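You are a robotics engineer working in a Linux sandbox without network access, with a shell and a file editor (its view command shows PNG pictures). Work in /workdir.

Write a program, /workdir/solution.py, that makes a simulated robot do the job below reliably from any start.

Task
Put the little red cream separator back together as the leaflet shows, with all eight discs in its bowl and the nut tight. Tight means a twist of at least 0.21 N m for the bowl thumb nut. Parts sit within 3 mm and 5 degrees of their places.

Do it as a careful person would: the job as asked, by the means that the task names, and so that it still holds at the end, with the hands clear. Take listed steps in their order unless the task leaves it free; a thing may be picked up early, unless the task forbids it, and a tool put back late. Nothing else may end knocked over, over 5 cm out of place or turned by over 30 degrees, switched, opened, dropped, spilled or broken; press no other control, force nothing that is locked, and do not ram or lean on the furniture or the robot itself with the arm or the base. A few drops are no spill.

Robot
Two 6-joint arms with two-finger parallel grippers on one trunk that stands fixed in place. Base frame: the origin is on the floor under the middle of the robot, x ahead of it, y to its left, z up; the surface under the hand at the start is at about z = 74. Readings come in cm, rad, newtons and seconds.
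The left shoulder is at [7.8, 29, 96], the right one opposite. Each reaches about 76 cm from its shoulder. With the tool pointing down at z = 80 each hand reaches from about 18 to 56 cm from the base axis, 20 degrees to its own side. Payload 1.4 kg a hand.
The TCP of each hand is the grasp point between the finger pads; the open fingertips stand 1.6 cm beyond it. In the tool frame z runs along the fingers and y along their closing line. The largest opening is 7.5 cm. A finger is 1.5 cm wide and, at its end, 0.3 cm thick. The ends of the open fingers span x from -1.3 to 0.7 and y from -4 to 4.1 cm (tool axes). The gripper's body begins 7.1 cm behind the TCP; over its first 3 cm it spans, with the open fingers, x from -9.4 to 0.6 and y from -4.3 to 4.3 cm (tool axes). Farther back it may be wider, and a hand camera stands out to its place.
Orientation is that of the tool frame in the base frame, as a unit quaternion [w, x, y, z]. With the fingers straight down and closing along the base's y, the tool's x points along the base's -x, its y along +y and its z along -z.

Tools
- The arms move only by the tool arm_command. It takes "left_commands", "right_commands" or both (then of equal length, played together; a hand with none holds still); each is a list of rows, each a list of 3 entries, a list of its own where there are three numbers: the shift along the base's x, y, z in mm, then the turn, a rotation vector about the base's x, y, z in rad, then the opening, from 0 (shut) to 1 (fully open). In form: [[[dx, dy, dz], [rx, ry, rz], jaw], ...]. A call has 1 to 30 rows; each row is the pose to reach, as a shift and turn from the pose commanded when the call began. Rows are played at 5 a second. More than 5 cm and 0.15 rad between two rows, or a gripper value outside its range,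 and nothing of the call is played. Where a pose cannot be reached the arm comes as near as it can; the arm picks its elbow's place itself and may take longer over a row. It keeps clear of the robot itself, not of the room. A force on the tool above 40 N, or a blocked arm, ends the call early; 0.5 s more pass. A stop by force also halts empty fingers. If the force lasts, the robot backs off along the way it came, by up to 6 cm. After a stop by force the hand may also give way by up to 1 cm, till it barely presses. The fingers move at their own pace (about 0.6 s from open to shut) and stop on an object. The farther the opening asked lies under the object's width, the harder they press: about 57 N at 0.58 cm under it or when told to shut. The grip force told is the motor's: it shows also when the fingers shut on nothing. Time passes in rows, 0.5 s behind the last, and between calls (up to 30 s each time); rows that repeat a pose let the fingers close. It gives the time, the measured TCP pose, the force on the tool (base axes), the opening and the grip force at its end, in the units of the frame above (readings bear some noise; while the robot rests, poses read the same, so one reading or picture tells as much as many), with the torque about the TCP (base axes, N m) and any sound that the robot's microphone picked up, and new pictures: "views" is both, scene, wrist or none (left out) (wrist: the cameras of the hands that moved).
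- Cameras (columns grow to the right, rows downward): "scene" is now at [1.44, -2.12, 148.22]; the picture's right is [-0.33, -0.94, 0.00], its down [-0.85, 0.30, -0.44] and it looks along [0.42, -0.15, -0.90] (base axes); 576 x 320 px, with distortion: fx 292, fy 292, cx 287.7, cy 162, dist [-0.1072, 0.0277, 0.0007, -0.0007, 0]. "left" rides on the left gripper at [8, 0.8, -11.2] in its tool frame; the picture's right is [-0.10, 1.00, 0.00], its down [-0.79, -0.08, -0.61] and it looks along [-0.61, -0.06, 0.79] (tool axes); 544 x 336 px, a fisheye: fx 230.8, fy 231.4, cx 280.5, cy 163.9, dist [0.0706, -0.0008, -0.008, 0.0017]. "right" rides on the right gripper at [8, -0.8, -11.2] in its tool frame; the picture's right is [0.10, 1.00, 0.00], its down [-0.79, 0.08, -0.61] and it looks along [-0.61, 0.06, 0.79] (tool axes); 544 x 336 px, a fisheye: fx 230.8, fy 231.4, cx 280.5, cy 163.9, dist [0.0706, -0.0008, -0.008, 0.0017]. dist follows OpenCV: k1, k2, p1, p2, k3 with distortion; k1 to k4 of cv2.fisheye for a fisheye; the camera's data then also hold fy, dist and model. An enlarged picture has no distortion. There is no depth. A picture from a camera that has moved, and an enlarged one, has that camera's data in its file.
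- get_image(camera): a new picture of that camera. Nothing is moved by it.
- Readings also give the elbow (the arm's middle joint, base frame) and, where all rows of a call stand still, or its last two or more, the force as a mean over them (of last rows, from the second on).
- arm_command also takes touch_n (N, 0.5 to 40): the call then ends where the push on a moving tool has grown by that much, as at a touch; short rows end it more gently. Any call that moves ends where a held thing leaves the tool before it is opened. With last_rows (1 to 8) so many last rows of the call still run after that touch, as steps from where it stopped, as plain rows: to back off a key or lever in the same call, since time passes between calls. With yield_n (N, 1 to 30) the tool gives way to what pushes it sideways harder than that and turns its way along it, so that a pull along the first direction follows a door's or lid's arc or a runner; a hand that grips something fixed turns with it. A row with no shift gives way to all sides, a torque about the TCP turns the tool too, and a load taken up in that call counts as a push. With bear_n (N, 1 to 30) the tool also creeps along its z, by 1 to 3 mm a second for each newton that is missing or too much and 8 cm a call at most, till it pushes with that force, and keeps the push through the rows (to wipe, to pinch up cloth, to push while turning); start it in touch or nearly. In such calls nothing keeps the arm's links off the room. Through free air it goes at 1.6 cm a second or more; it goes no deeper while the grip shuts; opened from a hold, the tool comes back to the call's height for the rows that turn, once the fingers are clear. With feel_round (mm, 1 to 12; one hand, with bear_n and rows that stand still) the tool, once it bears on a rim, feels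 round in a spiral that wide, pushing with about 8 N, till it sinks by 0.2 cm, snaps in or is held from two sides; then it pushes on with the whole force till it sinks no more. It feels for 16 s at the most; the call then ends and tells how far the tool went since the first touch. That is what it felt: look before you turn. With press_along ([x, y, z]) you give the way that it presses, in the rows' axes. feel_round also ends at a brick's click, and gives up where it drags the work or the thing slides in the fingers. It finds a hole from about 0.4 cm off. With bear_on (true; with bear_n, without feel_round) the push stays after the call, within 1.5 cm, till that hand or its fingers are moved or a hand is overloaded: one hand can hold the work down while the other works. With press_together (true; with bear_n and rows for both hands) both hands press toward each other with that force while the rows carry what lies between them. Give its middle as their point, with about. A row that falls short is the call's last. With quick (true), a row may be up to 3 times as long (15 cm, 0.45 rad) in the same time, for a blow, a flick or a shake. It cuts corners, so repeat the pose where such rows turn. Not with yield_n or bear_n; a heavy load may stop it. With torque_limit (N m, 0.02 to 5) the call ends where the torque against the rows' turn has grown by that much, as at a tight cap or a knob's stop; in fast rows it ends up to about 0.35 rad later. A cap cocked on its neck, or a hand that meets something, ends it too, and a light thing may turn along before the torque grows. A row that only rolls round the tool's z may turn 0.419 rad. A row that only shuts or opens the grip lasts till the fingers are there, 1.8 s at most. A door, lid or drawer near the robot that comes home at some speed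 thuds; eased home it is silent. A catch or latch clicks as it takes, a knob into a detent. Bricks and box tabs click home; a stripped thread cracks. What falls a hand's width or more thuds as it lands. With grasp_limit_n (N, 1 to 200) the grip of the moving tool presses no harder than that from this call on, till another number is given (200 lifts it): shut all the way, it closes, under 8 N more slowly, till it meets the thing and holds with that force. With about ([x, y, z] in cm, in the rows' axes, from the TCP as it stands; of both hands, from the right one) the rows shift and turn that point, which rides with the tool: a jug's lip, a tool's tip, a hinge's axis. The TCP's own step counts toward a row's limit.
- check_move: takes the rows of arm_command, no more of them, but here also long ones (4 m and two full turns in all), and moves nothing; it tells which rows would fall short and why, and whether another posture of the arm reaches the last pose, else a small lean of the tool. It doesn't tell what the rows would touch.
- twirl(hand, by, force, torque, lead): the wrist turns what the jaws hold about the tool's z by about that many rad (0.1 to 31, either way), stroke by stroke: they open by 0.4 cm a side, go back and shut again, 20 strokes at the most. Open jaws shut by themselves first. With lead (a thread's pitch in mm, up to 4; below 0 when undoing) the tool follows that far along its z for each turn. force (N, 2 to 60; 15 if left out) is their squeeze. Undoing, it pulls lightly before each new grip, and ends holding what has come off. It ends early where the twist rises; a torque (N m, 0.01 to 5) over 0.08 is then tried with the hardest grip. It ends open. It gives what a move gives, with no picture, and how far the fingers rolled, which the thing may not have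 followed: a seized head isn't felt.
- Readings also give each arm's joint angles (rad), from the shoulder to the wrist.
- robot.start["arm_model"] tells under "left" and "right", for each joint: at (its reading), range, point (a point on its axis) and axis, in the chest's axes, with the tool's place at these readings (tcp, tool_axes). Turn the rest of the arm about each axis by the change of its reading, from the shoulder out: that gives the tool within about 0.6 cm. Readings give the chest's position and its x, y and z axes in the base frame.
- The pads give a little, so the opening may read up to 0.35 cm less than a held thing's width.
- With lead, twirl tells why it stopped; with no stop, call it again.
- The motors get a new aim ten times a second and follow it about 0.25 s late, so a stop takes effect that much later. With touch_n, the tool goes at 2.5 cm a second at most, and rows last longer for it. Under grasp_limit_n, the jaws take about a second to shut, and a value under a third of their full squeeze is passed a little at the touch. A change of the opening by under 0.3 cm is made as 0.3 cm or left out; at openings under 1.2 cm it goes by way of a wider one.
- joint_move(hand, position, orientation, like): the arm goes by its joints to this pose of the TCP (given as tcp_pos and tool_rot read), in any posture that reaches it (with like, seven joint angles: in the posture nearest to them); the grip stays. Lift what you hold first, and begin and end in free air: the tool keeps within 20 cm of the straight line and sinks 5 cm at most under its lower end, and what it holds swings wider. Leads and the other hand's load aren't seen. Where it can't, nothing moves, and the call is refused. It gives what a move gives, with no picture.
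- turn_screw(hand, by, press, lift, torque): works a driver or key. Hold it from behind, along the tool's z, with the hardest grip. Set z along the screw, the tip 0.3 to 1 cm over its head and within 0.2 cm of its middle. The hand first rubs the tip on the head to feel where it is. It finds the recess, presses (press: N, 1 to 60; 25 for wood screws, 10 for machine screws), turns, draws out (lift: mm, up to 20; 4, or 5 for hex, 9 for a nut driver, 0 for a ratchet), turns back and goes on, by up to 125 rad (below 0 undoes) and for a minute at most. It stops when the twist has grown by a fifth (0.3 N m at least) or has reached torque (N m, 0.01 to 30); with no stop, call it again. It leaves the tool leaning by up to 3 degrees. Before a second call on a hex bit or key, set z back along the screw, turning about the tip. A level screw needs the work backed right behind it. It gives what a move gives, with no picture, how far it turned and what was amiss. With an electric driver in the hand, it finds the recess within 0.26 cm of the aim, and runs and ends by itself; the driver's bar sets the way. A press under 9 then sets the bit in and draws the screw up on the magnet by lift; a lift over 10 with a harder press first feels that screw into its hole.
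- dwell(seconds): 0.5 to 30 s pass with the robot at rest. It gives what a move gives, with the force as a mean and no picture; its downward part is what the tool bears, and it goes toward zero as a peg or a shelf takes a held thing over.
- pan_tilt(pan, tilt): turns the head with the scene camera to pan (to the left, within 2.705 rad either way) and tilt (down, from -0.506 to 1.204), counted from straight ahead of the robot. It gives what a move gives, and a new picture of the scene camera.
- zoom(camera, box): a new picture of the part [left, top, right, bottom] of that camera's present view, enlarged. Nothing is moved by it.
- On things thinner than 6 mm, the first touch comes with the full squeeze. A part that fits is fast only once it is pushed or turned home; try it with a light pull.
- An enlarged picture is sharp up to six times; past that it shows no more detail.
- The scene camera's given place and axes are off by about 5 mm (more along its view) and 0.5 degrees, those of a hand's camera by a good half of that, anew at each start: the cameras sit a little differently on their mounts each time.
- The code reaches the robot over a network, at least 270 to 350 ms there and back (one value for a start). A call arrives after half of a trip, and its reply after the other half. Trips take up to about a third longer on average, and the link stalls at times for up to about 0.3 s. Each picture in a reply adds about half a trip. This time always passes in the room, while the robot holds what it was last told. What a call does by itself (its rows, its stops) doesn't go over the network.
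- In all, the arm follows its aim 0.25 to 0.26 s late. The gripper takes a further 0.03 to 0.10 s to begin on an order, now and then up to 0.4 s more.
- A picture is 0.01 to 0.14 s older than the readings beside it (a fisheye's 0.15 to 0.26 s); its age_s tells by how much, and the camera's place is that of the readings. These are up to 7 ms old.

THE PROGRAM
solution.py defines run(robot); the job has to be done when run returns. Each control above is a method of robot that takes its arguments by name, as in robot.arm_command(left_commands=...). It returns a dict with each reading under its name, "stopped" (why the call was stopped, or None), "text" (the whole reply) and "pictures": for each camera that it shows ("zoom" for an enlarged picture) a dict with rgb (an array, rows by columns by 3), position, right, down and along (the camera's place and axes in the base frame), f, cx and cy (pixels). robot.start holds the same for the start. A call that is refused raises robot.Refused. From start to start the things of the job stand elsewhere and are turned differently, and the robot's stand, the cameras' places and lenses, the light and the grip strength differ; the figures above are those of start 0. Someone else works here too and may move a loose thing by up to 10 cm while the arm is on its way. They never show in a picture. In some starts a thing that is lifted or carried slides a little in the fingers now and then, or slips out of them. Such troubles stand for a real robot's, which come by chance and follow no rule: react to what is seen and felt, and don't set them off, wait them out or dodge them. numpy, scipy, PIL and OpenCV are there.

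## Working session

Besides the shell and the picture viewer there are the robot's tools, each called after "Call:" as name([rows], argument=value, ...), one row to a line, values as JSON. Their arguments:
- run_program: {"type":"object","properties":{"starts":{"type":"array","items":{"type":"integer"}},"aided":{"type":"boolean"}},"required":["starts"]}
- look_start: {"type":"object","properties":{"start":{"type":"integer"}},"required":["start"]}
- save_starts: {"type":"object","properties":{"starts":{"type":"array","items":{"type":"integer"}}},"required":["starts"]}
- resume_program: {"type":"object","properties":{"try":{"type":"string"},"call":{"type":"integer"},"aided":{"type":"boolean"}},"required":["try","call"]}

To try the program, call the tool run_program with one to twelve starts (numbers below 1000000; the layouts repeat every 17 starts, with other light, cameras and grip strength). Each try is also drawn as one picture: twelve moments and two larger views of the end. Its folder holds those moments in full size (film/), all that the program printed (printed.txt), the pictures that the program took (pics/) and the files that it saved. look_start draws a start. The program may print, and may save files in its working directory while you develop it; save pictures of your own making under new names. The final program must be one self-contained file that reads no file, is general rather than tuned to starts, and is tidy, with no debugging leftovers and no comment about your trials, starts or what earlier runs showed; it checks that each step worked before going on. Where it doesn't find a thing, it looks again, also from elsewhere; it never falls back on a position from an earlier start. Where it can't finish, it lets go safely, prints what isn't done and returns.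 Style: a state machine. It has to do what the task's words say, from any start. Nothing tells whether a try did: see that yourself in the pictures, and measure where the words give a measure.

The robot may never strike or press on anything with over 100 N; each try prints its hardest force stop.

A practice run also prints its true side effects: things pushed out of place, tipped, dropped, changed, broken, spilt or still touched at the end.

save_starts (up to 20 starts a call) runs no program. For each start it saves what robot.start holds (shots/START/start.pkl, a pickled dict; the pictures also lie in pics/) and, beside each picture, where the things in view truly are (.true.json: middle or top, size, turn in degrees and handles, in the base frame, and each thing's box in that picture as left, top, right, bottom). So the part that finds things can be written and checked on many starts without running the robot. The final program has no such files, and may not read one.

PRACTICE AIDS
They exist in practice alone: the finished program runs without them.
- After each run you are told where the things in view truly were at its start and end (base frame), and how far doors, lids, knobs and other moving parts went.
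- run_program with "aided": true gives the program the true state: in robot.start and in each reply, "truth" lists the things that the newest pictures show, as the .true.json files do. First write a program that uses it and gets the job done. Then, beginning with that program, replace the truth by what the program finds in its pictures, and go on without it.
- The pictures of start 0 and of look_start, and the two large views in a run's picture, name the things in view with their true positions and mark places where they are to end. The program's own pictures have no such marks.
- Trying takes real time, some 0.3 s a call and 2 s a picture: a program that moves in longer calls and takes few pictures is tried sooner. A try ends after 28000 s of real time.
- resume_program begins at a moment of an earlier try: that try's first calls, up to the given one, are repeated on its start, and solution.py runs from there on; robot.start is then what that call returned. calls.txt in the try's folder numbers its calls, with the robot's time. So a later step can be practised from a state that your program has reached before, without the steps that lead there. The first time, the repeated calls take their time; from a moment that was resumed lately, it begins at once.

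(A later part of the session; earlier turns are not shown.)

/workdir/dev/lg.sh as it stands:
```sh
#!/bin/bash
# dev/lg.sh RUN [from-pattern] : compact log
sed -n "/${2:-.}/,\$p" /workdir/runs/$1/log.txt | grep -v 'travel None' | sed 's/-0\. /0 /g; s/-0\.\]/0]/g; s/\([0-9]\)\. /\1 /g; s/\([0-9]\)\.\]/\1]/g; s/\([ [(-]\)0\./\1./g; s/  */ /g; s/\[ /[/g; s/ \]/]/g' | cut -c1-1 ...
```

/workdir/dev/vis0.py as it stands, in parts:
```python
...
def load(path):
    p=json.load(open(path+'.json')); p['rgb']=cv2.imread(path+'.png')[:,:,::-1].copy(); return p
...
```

View /workdir/runs/037_start118/film.png

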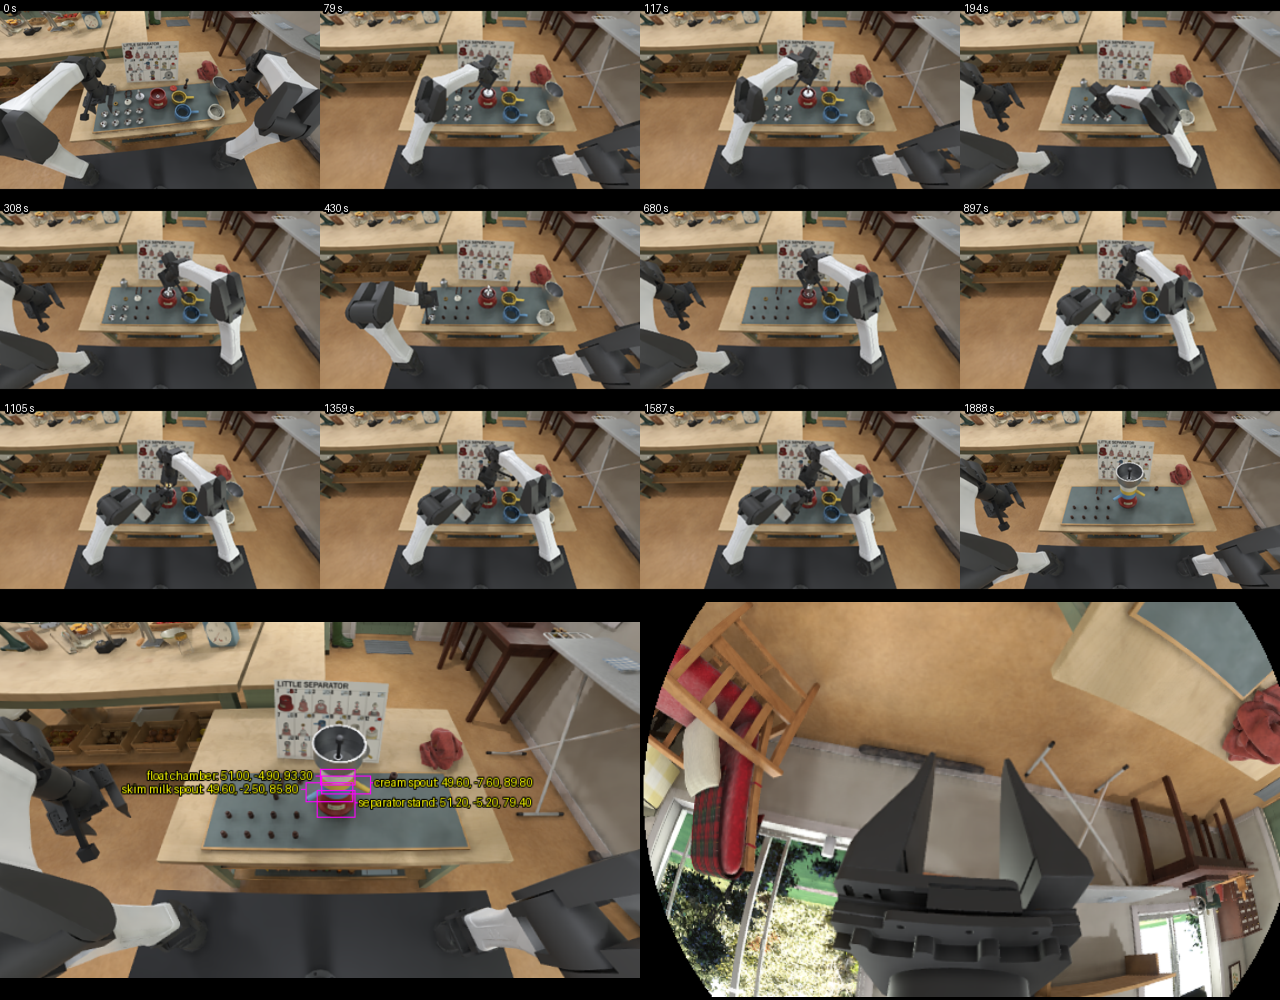

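```bash
cd /workdir/dev; grep -h END ../runs/029_start*/log.txt | head -3 | cut -c1-900; cat > t77.py <<'E'
import re,glob,pickle,numpy as np
np.set_printoptions(precision=2,suppress=True,linewidth=200)
for run in sorted(glob.glob('/workdir/runs/029_start*')):
    st,R=pickle.load(open(run+'/rec.pkl','rb'))
    last={}; out=[]
    for n,name,k,r in R:
        t=r.get('truth') or []
        if isinstance(t,dict): t=sum([v if isinstance(v,list) else [v] for v in t.values()],[])
        for x in t:
            if isinstance(x,dict) and 'centre' in x: last[x['name']]=x
    S=np.array(last['separator stand']['centre'])
    for nm in ('skim milk spout','cream spout','float chamber','float','milk tank','tank stopper'):
        if nm in last:
            x=last[nm]; c=np.array(x['centre'])[:2]
            if 'spout' in nm: c=c-3.03*np.array([np.cos(np.radians(x['yaw'])),np.sin(np.radians(x['yaw']))])
            out.append('%s %s%s'%(nm[:9],(c-S[:2]).round(2),' y%s'%x['yaw'] if 'spout' in nm else ''))
    print(run[-7:],S[:2],last['separator stand']['yaw'],' '.join(out))
E
python3 t77.py; for s in ../runs/03[267]_start*; do n=$(basename $s); echo -n "$n "; ./lg.sh $n 'step 13' | sed '/step 15/,$d' | grep -E '== step|descend -|verify [.]' | sed -E 's/.*(left|right) cost ([0-9.]+) tilt ([0-9]+).*/| c\2 t\3/; s/.*descend -.50 \[[^]]*\] \[[^ ]* [^ ]* ([^]]*)\].*/d\1/; s/.*verify [^[]*\[[^]]*\] \[[^ ]* [^ ]* ([^]]*)\].*/v\1/' | tr '\n' ' '; echo; done
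```

```text
END separator stand [41.0, -10.1, 79.4] t0 y-90.0; bowl base [41.0, -10.1, 86.2] t0 y-122.0; bowl ring [41.0, -10.1, 83.9] t0 y-55.0; bowl hood [41.0, -10.1, 87.1] t0 y-100.0; skim milk spout [39.4, -7.5, 85.8] t0 y121.0; cream spout [39.5, -12.7, 89.8] t0 y-120.0; float chamber [41.0, -10.1, 93.3] t0 y-42.0; float [41.0, -10.0, 93.3] t0 y86.0; milk tank [41.1, -10.0, 99.1] t0 y71.0
END separator stand [41.0, -10.1, 79.4] t0 y-90.0; bowl base [41.0, -10.1, 86.2] t0 y-122.0; bowl ring [41.0, -10.1, 83.9] t0 y-55.0; bowl hood [41.0, -10.1, 87.1] t0 y-100.0; skim milk spout [39.4, -7.5, 85.8] t0 y121.0; cream spout [39.5, -12.7, 89.8] t0 y-120.0; float chamber [41.0, -10.1, 93.3] t0 y-42.0; float [41.0, -10.0, 93.3] t0 y86.0; milk tank [41.1, -10.0, 99.1] t0 y71.0
END separator stand [41.0, -10.1, 79.4] t0 y-90.0; bowl base [41.0, -10.1, 86.2] t0 y-122.0; bowl ring [41.0, -10.1, 83.9] t0 y-55.0; bowl hood [41.0, -10.1, 87.1] t0 y-100.0; skim milk spout [39.4, -7.5, 85.8] t0 y121.0; cream spout [39.5, -12.7, 89.8] t0 y-120.0; float chamber [41.0, -10.1, 93.3] t0 y-42.0; float [41.0, -10.0, 93.3] t0 y86.0; milk tank [41.1, -10.0, 99.1] t0 y71.0
start34 [ 41.  -10.1] -90.0 skim milk [-0.04  0.  ] y121.0 cream spo [0.02 0.02] y-120.0 float cha [0. 0.] float [0.  0.1] milk tank [0.1 0.1]
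start35 [49.7 -0.7] -89.0 skim milk [ 0.05 -0.04] y123.0 cream spo [0.11 0.02] y-120.0 float cha [0.2 0.1] float [0.3 0.3] milk tank [0.3 0.1] tank stop [0.4 0.1]
start36 [ 45.1 -10.6] -90.0 skim milk [-0.04  0.1 ] y121.0 cream spo [0.02 0.12] y-120.0 float cha [0.1 0.2] float [0.1 0.3] milk tank [0.  0.3] tank stop [0.  0.3]
start37 [ 40.  -17.5] -89.0 skim milk [-12.35 -15.17] y-89.0 cream spo [ -0.35 -14.97] y-89.0 float cha [-12.5 -39.3]
start38 [ 46.1 -10.1] -90.0 skim milk [-0.04  0.1 ] y121.0 cream spo [-0.04  0.2 ] y-121.0 float cha [0.  0.3]
start41 [ 46. -20.] -90.0 skim milk [0.05 0.06] y123.0 cream spo [0.02 0.12] y-120.0 float cha [0.2 0.1] float [0.3 0. ]
start42 [ 40.5 -14.8] -88.0 skim milk [-0.03  0.05] y119.0 cream spo [-0.03  0.05] y-119.0 float cha [0.1 0.1] float [0.2 0.1] milk tank [0.1 0.2] tank stop [0.1 0.2]
start43 [ 41.1 -20. ] -90.0 skim milk [0.01 0.03] y122.0 cream spo [ 0.06 -0.  ] y-121.0 float cha [0.1 0.1] float [0.2 0.3] milk tank [0.2 0.1]
start45 [50.2 -0.6] -90.0 skim milk [-12.5  -15.07] y-90.0 cream spo [ -0.5  -15.07] y-90.0 float cha [-15.9 -40.5]
start47 [45.6 -5.3] -91.0 skim milk [-0.09  0.08] y120.0 cream spo [-0.14  0.1 ] y-121.0 float cha [0.  0.1] float [-0.1  0.2]
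start48 [ 51. -15.] -90.0 skim milk [-12.5  -14.97] y-90.0 cream spo [ -0.5  -14.97] y-90.0 float cha [-12.6 -42.7]
start50 [51. -5.] -90.0 skim milk [0.06 0.  ] y121.0 cream spo [ 0.16 -0.  ] y-121.0 float cha [0.2 0.1]
032_start69 | c8.4 t30 | c10.3 t30 d.1 v-.3 | c1.9 t30 d-.1 v-.7 
032_start70 | c3.7 t10 d.1 v.3 | c.3 t15 d-.2 v-.3 
032_start71 | c3.5 t5 d0 v3.3 | c.4 t10 d0 v-.2 
032_start72 
032_start74 | c4.6 t0 d.1 v-.1 | c.4 t15 d0 v0 
032_start75 | c3.8 t5 d0 v2.2 | c.4 t10 d-.1 v.1 
032_start76 | c4.0 t10 d-.3 v-.2 | c.4 t15 d-.1 v-.5 
032_start77 
032_start79 | c7.4 t30 d.1 v0 | c1.2 t25 d-.1 v-.2 
032_start81 | c3.6 t15 d.2 v.4 | c.3 t15 d.2 v-.2 
032_start82 | c5.5 t15 d-.2 v-.2 | c.5 t15 d-.1 v-.4 
032_start84 | c4.9 t25 d.3 v.2 | c.7 t20 d0 v-.7 
036_start100 | c4.3 t5 d0 v.1 | c.5 t10 d.2 v-.1 
036_start101 | c4.9 t25 d.2 v.3 | c.7 t20 d-.2 v-.4 
036_start85 | c2.8 t10 d-.2 v.1 | c.3 t10 d-.2 v-.4 
036_start86 | c8.8 t30 | c10.8 t30 | c13.7 t30 d-.1 v0 | c1.9 t30 d0 v0 
036_start88 | c3.4 t5 d-.1 v2.1 | c.4 t10 d0 v.2 
036_start89 | c5.1 t20 d.2 v.3 | c.5 t15 d.1 v-.2 
036_start90 | c3.8 t15 d0 v0 | c.3 t15 d0 v-.3 
036_start92 | c3.8 t5 d-.3 v.4 | c.4 t10 d-.1 v-.1 
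036_start94 | c3.5 t5 d.2 v1.8 | c.4 t10 d.5 v.5 
036_start95 | c3.3 t5 d.2 v.4 | c.3 t10 d.1 v.1 
036_start97 | c3.4 t10 d-.2 v.3 | c.3 t10 d.3 v.5 
036_start99 | c5.2 t15 d0 v.2 | c.5 t15 d.2 v-.3 
037_start102 | c2.8 t10 d.3 v.4 | c.3 t10 d-.1 v-.1 
037_start103 | c9.7 t30 d-.1 v1.3 | c1.9 t30 d-.2 v-.3 
037_start104 | c3.5 t10 d0 v.2 | c.3 t15 d.1 v-.1 
037_start105 | c3.5 t5 d0 v2.7 | c.4 t10 d.1 v-.4 
037_start108 | c4.5 t10 d-.1 v0 | c.4 t15 d0 v1.6 
037_start109 | c3.7 t5 d0 v3.3 | c.4 t10 d-.1 v-.1 
037_start110 | c3.8 t10 d0 v.4 | c.4 t10 d.1 v0 
037_start111 | c3.4 t10 d.1 v1.1 | c.4 t10 d.1 v-.1 
037_start113 | c7.0 t30 d0 v.3 | c1.1 t25 d-.2 v-.2 
037_start115 | c3.7 t15 d.2 v.2 | c.4 t15 d0 v0 
037_start116 | c5.5 t15 d.2 v.4 | c.5 t15 d.2 v-.1 
037_start118 | c4.9 t25 d.2 v.2 | c.7 t20 d0 v-.3 
```

```bash
cd /workdir; ls; ls dev/src; wc -l dev/src/*.py
```

```text
__pycache__
dev
pics
runs
shots
solution.py
start0
a_geometry.py
b_vision.py
c_parts.py
d_arm.py
e_world.py
f_plan.py
g_job.py
   338 dev/src/a_geometry.py
   295 dev/src/b_vision.py
   225 dev/src/c_parts.py
   372 dev/src/d_arm.py
   296 dev/src/e_world.py
   332 dev/src/f_plan.py
   860 dev/src/g_job.py
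  2718 total
```

```bash
cd /workdir; cat dev/src/g_job.py
```

```text
# ---------------------------------------------------------------- the job

MOST_SETBACKS = 24      # for each step
AWKWARD = 4.5           # cost of a plan over which a part is rather set down for the other arm
HOPELESS = 25.0         # and over which a fallen part is rather turned over between the hands


class Failure(Exception):
    """The job can't go on."""


def lined_up(T, target, keep_bearing=False):
    """The target, turned about its axis to be nearest to the pose unless its bearing matters."""
    return target if keep_bearing else pose(target[:3, 3], swing(T[:3, 2], target[:3, 2]) @ T[:3, :3])


def load_of(part, plan):
    """The part in the frame of the tool that has just gripped it."""
    slip = apply(inverse(plan.arm.tool) @ part.T @ plan.hold, plan.contact) - plan.contact
    return Body(part.pieces, pose(slip * [1, 0, 1]) @ inverse(plan.hold))


class Job:
    """A state machine: each state is a method that returns the next state."""

    def __init__(self, robot):
        self.robot = robot
        self.world = World(robot)
        self.steps = list(STEPS)
        self.arm = self.part = self.plan = None
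        self.load = None            # the held part, in the tool frame
        self.setbacks, self.failed_plans, self.grip_higher = 0, [], 0.0
        self.lost_at = None         # where a lost part was last known to be
        self.stroke = None          # tool poses round the nut
        self.turned = None          # how far the nut has been turned since it was put on
        self.nut_resists = False

    def note(self, *what): pass

    @property
    def step(self):
        return self.steps[0]

    @property
    def grip(self):
        return self.plan.grip

    @property
    def support(self):
        return self.world.of_kind(self.step.on)[0]

    @property
    def held(self):
        pieces = self.load.pieces
        if self.part.kind is RING and 1 < self.arm.width < 5.4:     # it is squashed between the fingers
            across, squash = self.plan.hold[:3, 1], 1 - (self.arm.width + 0.15) / (2 * RING.shape.radius)
            pieces = [(RING.shape, pose(rotation=np.eye(3) - squash * np.outer(across, across)))]
        return Body(pieces, self.arm.tool @ self.load.T)

    def candidates(self):
        return [part for part in self.world.of_kind(self.step.kind) if not part.seated]

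    def seat(self, height=0.0):
        """Where the part of this step belongs, or a pose that much higher."""
        seat = self.support.T @ pose(UP * (self.step.height + height))
        if self.step.bearing is not None:
            seat = seat @ spin(yaw_of(self.world.stand.T) + self.step.bearing - yaw_of(seat))
        return seat

    def seat_for(self, T, height=0.0):
        """The same, turned as the part at this pose best goes there."""
        return lined_up(T, self.seat(height), self.step.bearing is not None)

    def tool_over_seat(self, height):
        """The tool's pose with the held part so high over its seat.  A wide part is aimed aside after a setback."""
        outward = unit((self.seat()[:3, 3] - self.arm.turret) * [1, 1, 0])
        shift = -self.step.short * outward
        if self.setbacks and self.part.kind.shape.radius > 5:
            shift += 0.12 * turn(UP * (self.setbacks + 1) * 80 * DEG) @ outward
        return pose(shift) @ self.seat_for(self.held.T, height) @ inverse(self.load.T)

    def off_seat(self):
        """The twist by which the part lies off its seat."""
        return twist_to(self.seat_for(self.part.T), self.part.T)

    def sits(self):
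        return np.all(sizes(self.off_seat()) < (0.3, self.step.play, self.step.lean * DEG))

    def clear_height(self):
        """Height over the seat at which the part passes over the tower."""
        return max(part.top for part in self.world.tower) - self.seat()[2, 3] + 1.2

    def lowest(self):
        """How near over its seat the held part is brought; the fingertips that reach under the ring stay clear."""
        under = self.held.position[2] - apply(self.arm.tool, finger_points(self.arm.width))[:, 2].min()
        return self.step.drop + (max(under, 0) if self.part.kind is RING else 0)

    def can_insert(self):
        """Tells whether the hand, as it now holds the part, has reach and room at the seat."""
        world, arm = self.world, self.arm
        tools = np.array([self.tool_over_seat(height) for height in (self.lowest(), self.step.mouth + 0.8)])
        gaps = np.minimum(hand_clearance(world, arm, tools, arm.width, world.tower),
                          clearance(world, apply_all(tools, finger_points(arm.width))) + 0.3)
        self.note("room", gaps.round(2), arm.joints_for(tools)[1].round(2))
        return gaps.min() > -0.2 and arm.joints_for(tools)[1].min() > -0.03

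    def grips(self, plan=None):
        """Tells by the opening whether the fingers are shut on the part."""
        width, grip = (plan.arm.width, plan.grip) if plan else (self.arm.width, self.grip)
        if self.part.kind is RING and not grip.wall:
            return 2.35 < width < 5.95
        return -0.45 < width - grip.width < 0.25

    def grip_pose(self):
        """The tool's pose at the part, with the fingertips clear of what lies under the part."""
        goal = self.part.T @ self.plan.hold
        floor = floor_under(self.part) - 0.1
        if self.world.on_tower(self.part):
            floor = min(self.seat()[2, 3], self.part.bottom) + 0.12
        return raised(goal, max(floor - lowest_tip(goal, self.grip.width), 0) + self.grip_higher)

    def delivery(self, grip):
        """The pose to which the hand brings the part of this step, and how far it comes down to that."""
        lowest = self.step.drop + (grip.depth - grip.height) * (self.step.kind is RING)
        return self.seat(lowest), self.clear_height() - lowest + 0.5

    def plan_for(self, part, target, rise, keep_bearing):
        """The better of the two arms' ways to take the part to the target, or None."""
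        plans = [best_plan(self.world, arm, part, target, rise, keep_bearing, self.failed_plans)
                 for arm in self.world.arms]
        return min(filter(None, plans), key=lambda plan: plan.cost + (plan.arm is not self.arm), default=None)

    def plan_to_seat(self, part):
        return self.plan_for(part, *self.delivery(grip_for(part)), self.step.bearing is not None)

    def plan_to_pass_on(self, direct_cost):
        """A plan to set the part down where the other arm gets at it well, if that is the better way."""
        part, places = self.part, free_places(self.world, self.part)
        if not places or part.holder or part.kind is PLUG or len(part.pieces) > 1 or self.world.on_tower(part):
            return None
        moved = Part(part.kind, pose(places[0]))
        first, second = self.plan_for(part, moved.T, pick_rise(moved), False), self.plan_to_seat(moved)
        if first and second and max(first.cost, second.cost + 2.5) < direct_cost:
            return replace(first, to_seat=False)
        return None

    def plan_to_rack(self):
        """A plan to lay the fallen ring on its bars again or, failing that, on a free place; or None."""
        places = [body.position + UP * RING.rest for body in self.world.fixtures if body.pieces is BARS]
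        plans = (self.plan_for(self.part, pose(place), 3.5, False)
                 for place in places + free_places(self.world, self.part)[:1])
        return next((replace(plan, to_seat=False) for plan in plans if plan), None)

    def plan_to_give(self):
        """A plan to pick a fallen part up and hold it out to the other hand, or None."""
        plans = [best_giving(self.world, arm, self.part, *self.delivery(GRIPS[self.part.kind]), self.failed_plans)
                 for arm in self.world.arms]
        return min(filter(None, plans), key=lambda plan: plan.cost, default=None)

    def choose_plan(self):
        """How the part is best taken: straight to its seat, by way of another place, or from hand to hand."""
        if grip_for(self.part) is PINCH:
            return self.plan_to_rack()
        plan = self.plan_to_seat(self.part)
        if not plan or plan.cost > AWKWARD:
            plan = self.plan_to_pass_on(plan.cost if plan else np.inf) or plan
        if self.part.lean > 40 * DEG and (not plan or plan.cost > HOPELESS):
            plan = self.plan_to_give() or plan
        return plan

    def setback(self, what):
        """Counts an attempt at this step that has failed."""
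        self.note("setback", what)
        self.setbacks += 1
        if self.setbacks >= MOST_SETBACKS:
            raise Failure(f"the {self.step.kind.name} {what}")

    # ------------------------------------------------------------ moves

    def travel(self, arm, goal, **options):
        if arm.move(route(self.world, arm, goal, self.load if arm is self.arm else None), **options):
            raise Blocked

    def rise(self, height):
        self.arm.move([(raised(self.arm.tool, height), True, BRISK)])

    def park(self, arm):
        if np.linalg.norm((arm.tool - arm.parked())[:3, 3]) > 3:
            self.travel(arm, arm.parked())

    def take_over(self, arm):
        """Makes this arm the one that works."""
        for other in self.world.arms:
            if other is not arm:
                self.arm = other
                self.park(other)
        self.arm = arm
        if not arm.calibrated:
            self.calibrate(arm)

    def overlook(self, aside, back, turned, tilt):
        """Brings the hand high over the table, short of a point beside the stand, and turns it inward (degrees)."""
        arm, side = self.arm, np.sign(self.arm.turret[1])
        height = max(body.top for body in self.world.bodies()) + 10
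        way = (self.world.stand.position + [0, side * aside, 0] - arm.turret) * [1, 1, 0]
        place = arm.turret * [1, 1, 0] + unit(way) * min(np.linalg.norm(way) - back, 44) + UP * min(height, 102)
        heading = np.arctan2(way[1], way[0]) - side * turned * DEG
        arm.move(route(self.world, arm, pose(place, tool_axes(heading, tilt * DEG))), FULL_OPENING)

    def calibrate(self, arm):
        """Looks at the table from a few sides to learn the arm's errors."""
        fingers_found, views = False, 0
        for view in ((22, 8, 25, 15), (5, 9, -20, 25), (15, 14, 0, 20), (10, 5, 10, 30), (30, 10, 0, 20)):
            self.overlook(*view)
            fingers_found = fingers_found or arm.find_fingers()
            views += fingers_found and self.world.locate_camera(arm.look_round())
            self.note("calibrate", arm.side, fingers_found, views)
            if views == 2:
                arm.calibrated = True
                return
        raise Failure(f"the {arm.side} hand's camera can't find its bearings")

    def come_to_view(self, part):
        """Brings the hand that best gets there over the part's place.  Returns whether one does."""
        view = best_view(self.world, part, self.setbacks)
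        if view:
            self.take_over(view[0])
            self.travel(*view, opening=FULL_OPENING)
        return bool(view)

    def look_at(self, part):
        """A close picture of the part's place, or None."""
        around = part.middle + Lathe.revolve((part.kind.shape.radius + 3.5, 0), HEADINGS)
        return self.arm.look(np.vstack([part.points(), around])) if self.come_to_view(part) else None

    def receive(self, plan):
        """The other hand comes and grips the part that is held out.  Returns the part in its tool frame, or None."""
        world, taker, part = self.world, plan.arm, Part(self.part.kind, self.held.T)
        world.belief.renew(part, spread(0.3, 3 * DEG), self.arm.camera_rates(part.position))
        self.travel(taker, backed(part.T @ plan.hold, STAND_OFF), opening=plan.grip.opening)
        for back in (3.0, 0.0):
            picture = taker.look(part.points())
            fit = world.observe(picture, part, tries=5)
            self.note("receive", picture, fit)
            if fit.support < part.good_fit:
                return None
            for _ in range(2):
                if taker.move([(backed(part.T @ plan.hold, back), True, SLOW)]):
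                    return None
        self.note("at grip", twist_to(part.T @ plan.hold, taker.tool))
        taker.set_opening(0, 2, grasp_limit_n=plan.grip.force)
        self.note("closed", taker.width)
        return load_of(part, plan) if self.grips(plan) else None

    def lower(self, height, speed):
        """Lowers the held part to a height over its seat; the soft arm limits the push.  Returns the height reached."""
        self.arm.move([(self.tool_over_seat(height), True, speed)], free=False)
        self.note("descend", height, twist_to(self.tool_over_seat(0), self.arm.tool))
        return (self.held.position - self.seat()[:3, 3])[2]

    @staticmethod
    def let_go(arm, opening, rise):
        """Opens the hand and draws it up."""
        arm.set_opening(opening, 2)
        arm.move([(raised(arm.tool, 1.5), True, SLOW), (raised(arm.tool, rise), True, BRISK)])

    # ------------------------------------------------------------ measurements

    def measure_tower(self, body):
        """Measures the tower in a picture that holds the body, too.  Returns the picture and whether it was seen."""
        rim = self.world.rim
        crown = rim.points()
        picture = self.arm.look(np.vstack([body.points(), crown[crown[:, 2] > rim.top - 0.5]]))
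        marks = dict.fromkeys([rim, self.support, self.world.tower[-1]])
        fits = [self.world.observe(picture, mark, [body]) for mark in marks]
        self.note("tower", fits)
        return picture, any(fit.support > GOOD_FIT for fit in fits)

    def measure_load(self, picture):
        """Measures how the part sits in the fingers; it may have swung round between them.  Returns if it was seen."""
        arm, held = self.arm, self.held
        pivot, screens = apply(arm.tool, self.plan.contact), self.world.screens(picture, [held])

        def fitted(angle, scale):
            body = Body(held.pieces, motion(np.r_[0, 0, 0, angle * arm.tool[:3, 1]], pivot) @ held.T)
            prior = spread(np.array([0.2, 0.04, 0.2]) * scale, np.array([1, 3, 1]) * scale * DEG, arm.tool[:3, :3])
            fit = match(picture, [body], screens, pivot, prior, tries=3)
            return fit, Body(held.pieces, motion(fit.twist, pivot) @ body.T)

        def worth(fit, body):
            """The length of edges that the pose explains, if enough; near the expected pose less will do."""
            change = sizes(twist_to(held.T, body.T))
            if fit.support < (0.33 if np.all(change < (0.25, 0.25, 12 * DEG)) else self.part.good_fit):
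                return 0.0
            share, length = coverage(picture, body, screens)
            return max(share - CHANCE_FIT, 0.01) * length * (1 - 0.15 * change[2])

        options = [fitted(0, 1)]
        if options[0][0].support < 0.5:
            swings = np.linspace(-1, 1, 13) * (90 if self.part.kind.tumbles else 36) * DEG
< truncated lines 302-543 >
...ool, STAND_OFF), True, 1.0)])
            self.park(leaver)
        finally:
            world.bracing = {}
        if not load:
            self.setback("can't be passed from hand to hand")
        return self.carry if load and plan.cost < np.inf else self.put_back

    def carry(self):
        if self.plan.target is None:
            return self.hand_over
        if not self.plan.to_seat:
            self.part.T = self.plan.target
            return self.put_back
        self.travel(self.arm, self.seat_for(self.plan.target, self.clear_height()) @ inverse(self.load.T))
        return self.align

    def align(self):
        """Lines the part up with its seat and brings it to just over the seat's mouth."""
        seen = self.measure_held()
        if not all(seen):
            self.rise(2.0)
            seen = self.measure_held()
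        if not seen[0]:
            return self.look_for_tower
        if not (seen[1] and self.can_insert()):
            self.setback("is not held fit for its seat")
            if not seen[1]:
                self.part.doubt()
            return self.put_back
        self.arm.move([(self.tool_over_seat(self.clear_height() - 0.3), True, SLOW),
                       (self.tool_over_seat(self.step.mouth + 0.8), True, 1.0)])
        return self.aim

    def aim(self):
        height = self.step.mouth + 0.8
        for _ in range(3):
            self.measure_held()
            if not self.can_insert():
                self.setback("sits badly in the fingers")
                return self.put_back
            goal = self.tool_over_seat(height)
            level, _, askew = sizes(twist_to(self.held.T, goal @ self.load.T))
            self.arm.settle(goal, (0.07, 0.35))
            self.note("aim", level, askew / DEG, twist_to(self.held.T, self.seat_for(self.held.T, height)))
            if level < 0.4 and askew < 3 * DEG:
                break
        return self.insert

    def insert(self):
        """Lowers the part.  Where it lands on a rim, it is lifted and aimed anew."""
        step = self.step
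        if step.drop:
            stages = [(self.lowest(), self.lowest() + (0.9 if step.kind is RING else 0.55))]
        else:
            stages = [(-step.push, np.clip(step.mouth / 2, 0.35, 0.6))]
        if step.mouth - 1.1 > stages[0][0] + 0.5:
            stages.insert(0, (step.mouth - 1.1, step.mouth - 0.5))
        for (height, bar), speed in zip(stages, (SLOW, 1.0)):
            reached = self.lower(height, speed)
            if reached > bar or level_distance(self.held.position, self.seat()[:3, 3]) > step.aside:
                self.setback("does not go onto its seat")
                self.arm.move([(self.tool_over_seat(max(step.mouth, reached) + 0.8), True, SLOW)])
                return self.aim
        if step.kind is RING:
            self.arm.settle(self.tool_over_seat(height), (0.1, 0.2), 2)
            self.note("settled", twist_to(self.tool_over_seat(0), self.arm.tool))
        return self.release

    def release(self):
        if self.load:
            self.part.T, self.load = self.held.T, None
        rise = self.clear_height() + 0.5 - self.off_seat()[2]
        self.let_go(self.arm, self.grip.opening, max(rise, pick_rise(self.part)))
        return self.verify

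    def verify(self):
        """Looks whether the part sits on its seat; if not, it is taken up again."""
        seen = self.measure_placed()
        if not (seen and self.sits()):
            self.rise(2.5)
            seen = self.measure_placed()
        if not (seen or self.come_to_view(self.part) and self.measure_placed()):
            self.setback("is not seen on its seat")
            return self.look_around
        if not self.sits():
            self.setback("does not sit right")
            part, centred = self.part, np.all(sizes(self.off_seat()) < (0.5, 1.5, 7 * DEG))
            if centred and part.kind is NUT and self.off_seat()[2] < -0.5:      # upside down, it slides over the thread
                part.T = part.T @ pose(UP * NUT.shape.height, turn([np.pi, 0, 0]))
            return self.nudge if centred and part.kind is RING else self.choose
        return self.brace if self.part.kind is NUT else self.next_step

    def nudge(self):
        """The ring has caught on the edge of its step: the fingers shut on the flange under it and so push it home."""
        best = best_nudge(self.world, self.part, self.seat(), self.setbacks)
        if not best:
            return self.choose
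        arm, hold = best
        self.note("nudge", arm.side, angle_between(hold[:3, 2], -UP) / DEG, hold[:3, 1] @ self.seat()[:3, :3].T)
        self.take_over(arm)
        self.travel(arm, raised(self.seat() @ hold, 3.5), opening=NUDGE.opening)
        if self.measure_tower(self.part)[1]:
            arm.settle(raised(self.seat() @ hold, 1.5), (0.1, 0.5))
            arm.move([(self.seat() @ hold, True, SLOW)], free=False)
            self.note("descend", twist_to(self.seat() @ hold, arm.tool))
            arm.set_opening(0, 2, grasp_limit_n=NUDGE.force)
            self.note("closed", arm.width, twist_to(self.seat() @ hold, arm.tool))
            self.let_go(arm, NUDGE.opening, self.clear_height() + 0.5)
        return self.verify

    def next_step(self):
        self.part.seated = True
        self.setbacks, self.failed_plans, self.grip_higher, self.turned = 0, [], 0.0, None
        self.world.doubts, self.lost_at = [], None
        self.steps.pop(0)
        return self.choose

    # ------------------------------------------------------------ states: tightening the nut

    def nut_frame(self):
        """The pose of the nut for which the fingers are set; they cover it all along the thread."""
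        return self.seat(0.2 - THREAD)

    def brace(self):
        """One hand takes hold of the hood, for the bowl spins freely on its spindle."""
        world, hood = self.world, self.world.of_kind(HOOD)[0]
        self.turned = self.turned or 0.0
        best = best_brace(world, hood, self.nut_frame(), world.tower + [self.part])
        if not best:
            raise Failure("the hands can't get at the bowl to tighten the nut")
        arm, hold, turner = best
        self.note("brace", arm.side, angle_between(hold[:3, 2], -UP) / DEG)
        if not turner.calibrated:
            self.take_over(turner)
        self.take_over(arm)
        for height in (5.0, 2.0):
            self.travel(arm, raised(hood.T @ hold, height), opening=FULL_OPENING)
            picture = arm.look(np.vstack([hood.points(), self.part.points(), raised(hood.T, -3)[:3, 3]]))
            fits = [world.observe(picture, part, tries=3) for part in (world.stand, hood)]
            self.note("hover", picture, fits)
            if max(fit.support for fit in fits) < GOOD_FIT:
                self.setback("can't be tightened, for the bowl is not seen")
                self.park(arm)
                world.find_tower()
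                return self.brace
        arm.move([(hood.T @ hold, True, 0.8)])
        arm.settle(hood.T @ hold, (0.08, 0.3))
        self.note("at grip", twist_to(hood.T @ hold, arm.tool))
        arm.set_opening(0, 2, grasp_limit_n=30)
        self.note("closed", arm.width, twist_to(hood.T @ hold, arm.tool))
        if abs(arm.width - GRIPS[HOOD].width) > 0.45:
            self.let_go(arm, FULL_OPENING, 5.0)
            self.setback("can't be tightened, for the bowl is not held")
            return self.brace
        arm.move([(raised(hood.T @ hold, -1.0), True, SLOW)], free=False)
        self.note("descend", twist_to(hood.T @ hold, arm.tool))
        world.bracing, self.arm = {arm: (arm.tool, arm.width)}, turner
        self.stroke = best_stroke(world, turner, self.nut_frame(), world.tower + [self.part])[1]
        if self.stroke is None:
            raise Blocked
        self.note("stroke", turner.side, len(self.stroke), angle_between(self.stroke[0][:3, 2], -UP) / DEG)
        return self.reach_nut

    def leave_bowl(self):
        """Both hands let go, the one at the nut first."""
        self.let_go(self.arm, self.grip.opening, 4.0)
        self.arm.move(route(self.world, self.arm, self.arm.parked()))
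        (self.arm,), self.world.bracing = self.world.bracing, {}
        self.arm.move([(self.arm.tool, True, SLOW)], free=False)
        self.let_go(self.arm, FULL_OPENING, 7.0)

    def reach_nut(self):
        """The other hand comes over the nut and looks how far it has run down."""
        self.travel(self.arm, raised(self.nut_frame() @ self.stroke[0], 3.5), opening=self.grip.opening)
        seen = self.measure_placed(-self.off_seat()[2])
        depth = -self.off_seat()[2]
        self.note("turns", self.turned / TURN, depth)
        if self.turned > 4 * TURN and depth < 0.15 or self.turned < TURN and not seen:
            self.setback("does not take the thread")
            self.leave_bowl()
            self.turned = None
            return self.choose
        if self.turned > 12 * TURN:
            self.setback("does not get tight")
        return self.tighten if self.nut_resists or self.turned > 8.5 * TURN else self.screw

    def twist(self, angle, force, torque, speed):
        """Turns the nut stroke by stroke, clockwise for an angle over 0.  Returns whether it met the torque."""
        arm, goal, sense = self.arm, self.turned + angle, int(np.sign(angle))
        tools = self.nut_frame() @ self.stroke[::sense]
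        while (goal - self.turned) * sense > 15 * DEG:
            arm.move([(tools[0], True, 0.8)])
            arm.settle(tools[0], (0.12, 0.25), 2)
            arm.set_opening(0, 2, grasp_limit_n=force)
            self.note("closed", arm.width, arm.torque)
            if not self.grips():
                raise Slipped
            for piece in [tools] if speed == FAST else np.array_split(tools[1:], len(tools) // 2):
                legs = [(raised(tool, -0.5), True, speed) for tool in piece]
                stopped = arm.move(legs, free=False, torque_limit=torque) or ""
                resists = "torque" in stopped or sense * arm.torque[2] > torque + FRICTION
                self.note("twist", arm.width, arm.torque, twist_to(piece[-1], arm.tool))
                if stopped or resists:
                    break
            reached = int(np.argmin([sizes(twist_to(arm.tool, tool))[2] for tool in tools]))
            self.turned += sense * reached * (HEADINGS[1] - HEADINGS[0])
            arm.set_opening(self.grip.opening, 2)
            arm.move([(tool, True, FAST) for tool in tools[reached::-1]])
            if resists:
                return True
            if stopped:
                raise Blocked
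        return False

    def screw(self):
        """Runs the nut down the thread."""
        self.nut_resists = self.twist(2 * TURN, 25, 0.18, FAST)
        return self.reach_nut

    def tighten(self):
        """Turns slowly with the hardest grip.  The nut is tight when it resists twice at the same place."""
        self.nut_resists = self.twist(TURN / 2, 60, TIGHT, 1.0)
        place = self.turned
        if not (self.nut_resists and self.twist(TURN / 8, 60, TIGHT, 1.0) and self.turned - place < 35 * DEG):
            return self.reach_nut
        if self.turned < 4 * TURN and self.off_seat()[2] > -0.35:
            return self.unscrew
        self.leave_bowl()
        return self.next_step

    def unscrew(self):
        """The nut has jammed at the top of the thread: it is turned back to let it start anew."""
        self.setback("jams on the thread")
        self.twist(-self.turned - TURN / 2, 60, 2 * TIGHT, FAST)
        self.turned, self.nut_resists = 0.0, False
        return self.reach_nut

    # ------------------------------------------------------------ states: troubles and the end

    def recover(self):
        """The part has slipped out of the fingers, unless it has only given way in them."""
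        if self.load:
            with contextlib.suppress(Slipped):
                self.arm.set_opening(0, 8)
            if not self.grips():
                self.part.T, self.load = self.held.T, None
        if not self.load:
            self.let_go(self.arm, self.grip.opening, 3.5 if self.world.bracing else 2.0)
        self.setback("keeps slipping out of the fingers")
        if self.world.bracing:
            self.nut_resists = self.turned > 4 * TURN
            return self.reach_nut
        if self.load:
            return self.carry
        return self.release if self.world.on_tower(self.part) else self.look_around

    def back_off(self):
        """The arm has met something or its own limits."""
        self.setback("can't be reached")
        if not self.plan:
            return self.choose if self.world.parts else self.survey
        if self.world.bracing:
            self.leave_bowl()
        self.rise(3.0)
        if self.turned is not None:
            return self.brace
        if self.load:
            return self.put_back if self.setbacks % 4 == 0 else self.carry
        self.failed_plans.append(self.plan)
        return self.choose

    def put_back(self):
        """Sets the held part down at its place or, if it can't rest there as it is held, on a free one."""
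        world, arm, part = self.world, self.arm, self.part
        touched = world.holders_at(part.position) + world.tower * world.on_tower(part)
        if not (part.sure and part.lean < 15 * DEG
                and pose_costs(world, arm, part.T @ inverse(self.load.T), 3.0, arm.width, touched) < 20):
            part.T = resting_pose(world, arm, part, self.load)
            part.doubt()
        goal = part.T @ inverse(self.load.T)
        goal = raised(goal, max(floor_under(part) - 0.1 - lowest_tip(goal, arm.width), 0))
        arm.move(route(world, arm, raised(goal, pick_rise(part)), self.load))
        arm.settle(raised(goal, pick_rise(part)), (0.1, 0.4))
        arm.move([(goal, True, SLOW)], free=False)
        self.load = None
        self.let_go(arm, self.grip.opening, pick_rise(part))
        world.put_down(part)
        self.failed_plans.append(self.plan)
        return self.choose

    def finish(self):
        for arm in self.world.arms:
            self.arm = arm
            self.park(arm)

    def give_up(self, reason):
        """Lets go of everything safely and tells what is left to do."""
        for needed, action in ((self.world.bracing, self.leave_bowl), (self.load, self.put_back),
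                               (self.world.parts, self.finish)):
            if needed:
                with contextlib.suppress(Blocked, Slipped, self.robot.Refused):
                    action()
        print(f"Stopped: {reason}.  Not done:", ", ".join(step.kind.name for step in self.steps))


def run(robot):
    job = Job(robot)
    state = job.survey
    while state:
        try:
            state = state()
        except Slipped:
            state = job.recover
        except (Blocked, robot.Refused):
            state = job.back_off if job.steps else None
        except Failure as failure:
            state = job.give_up(failure)
```

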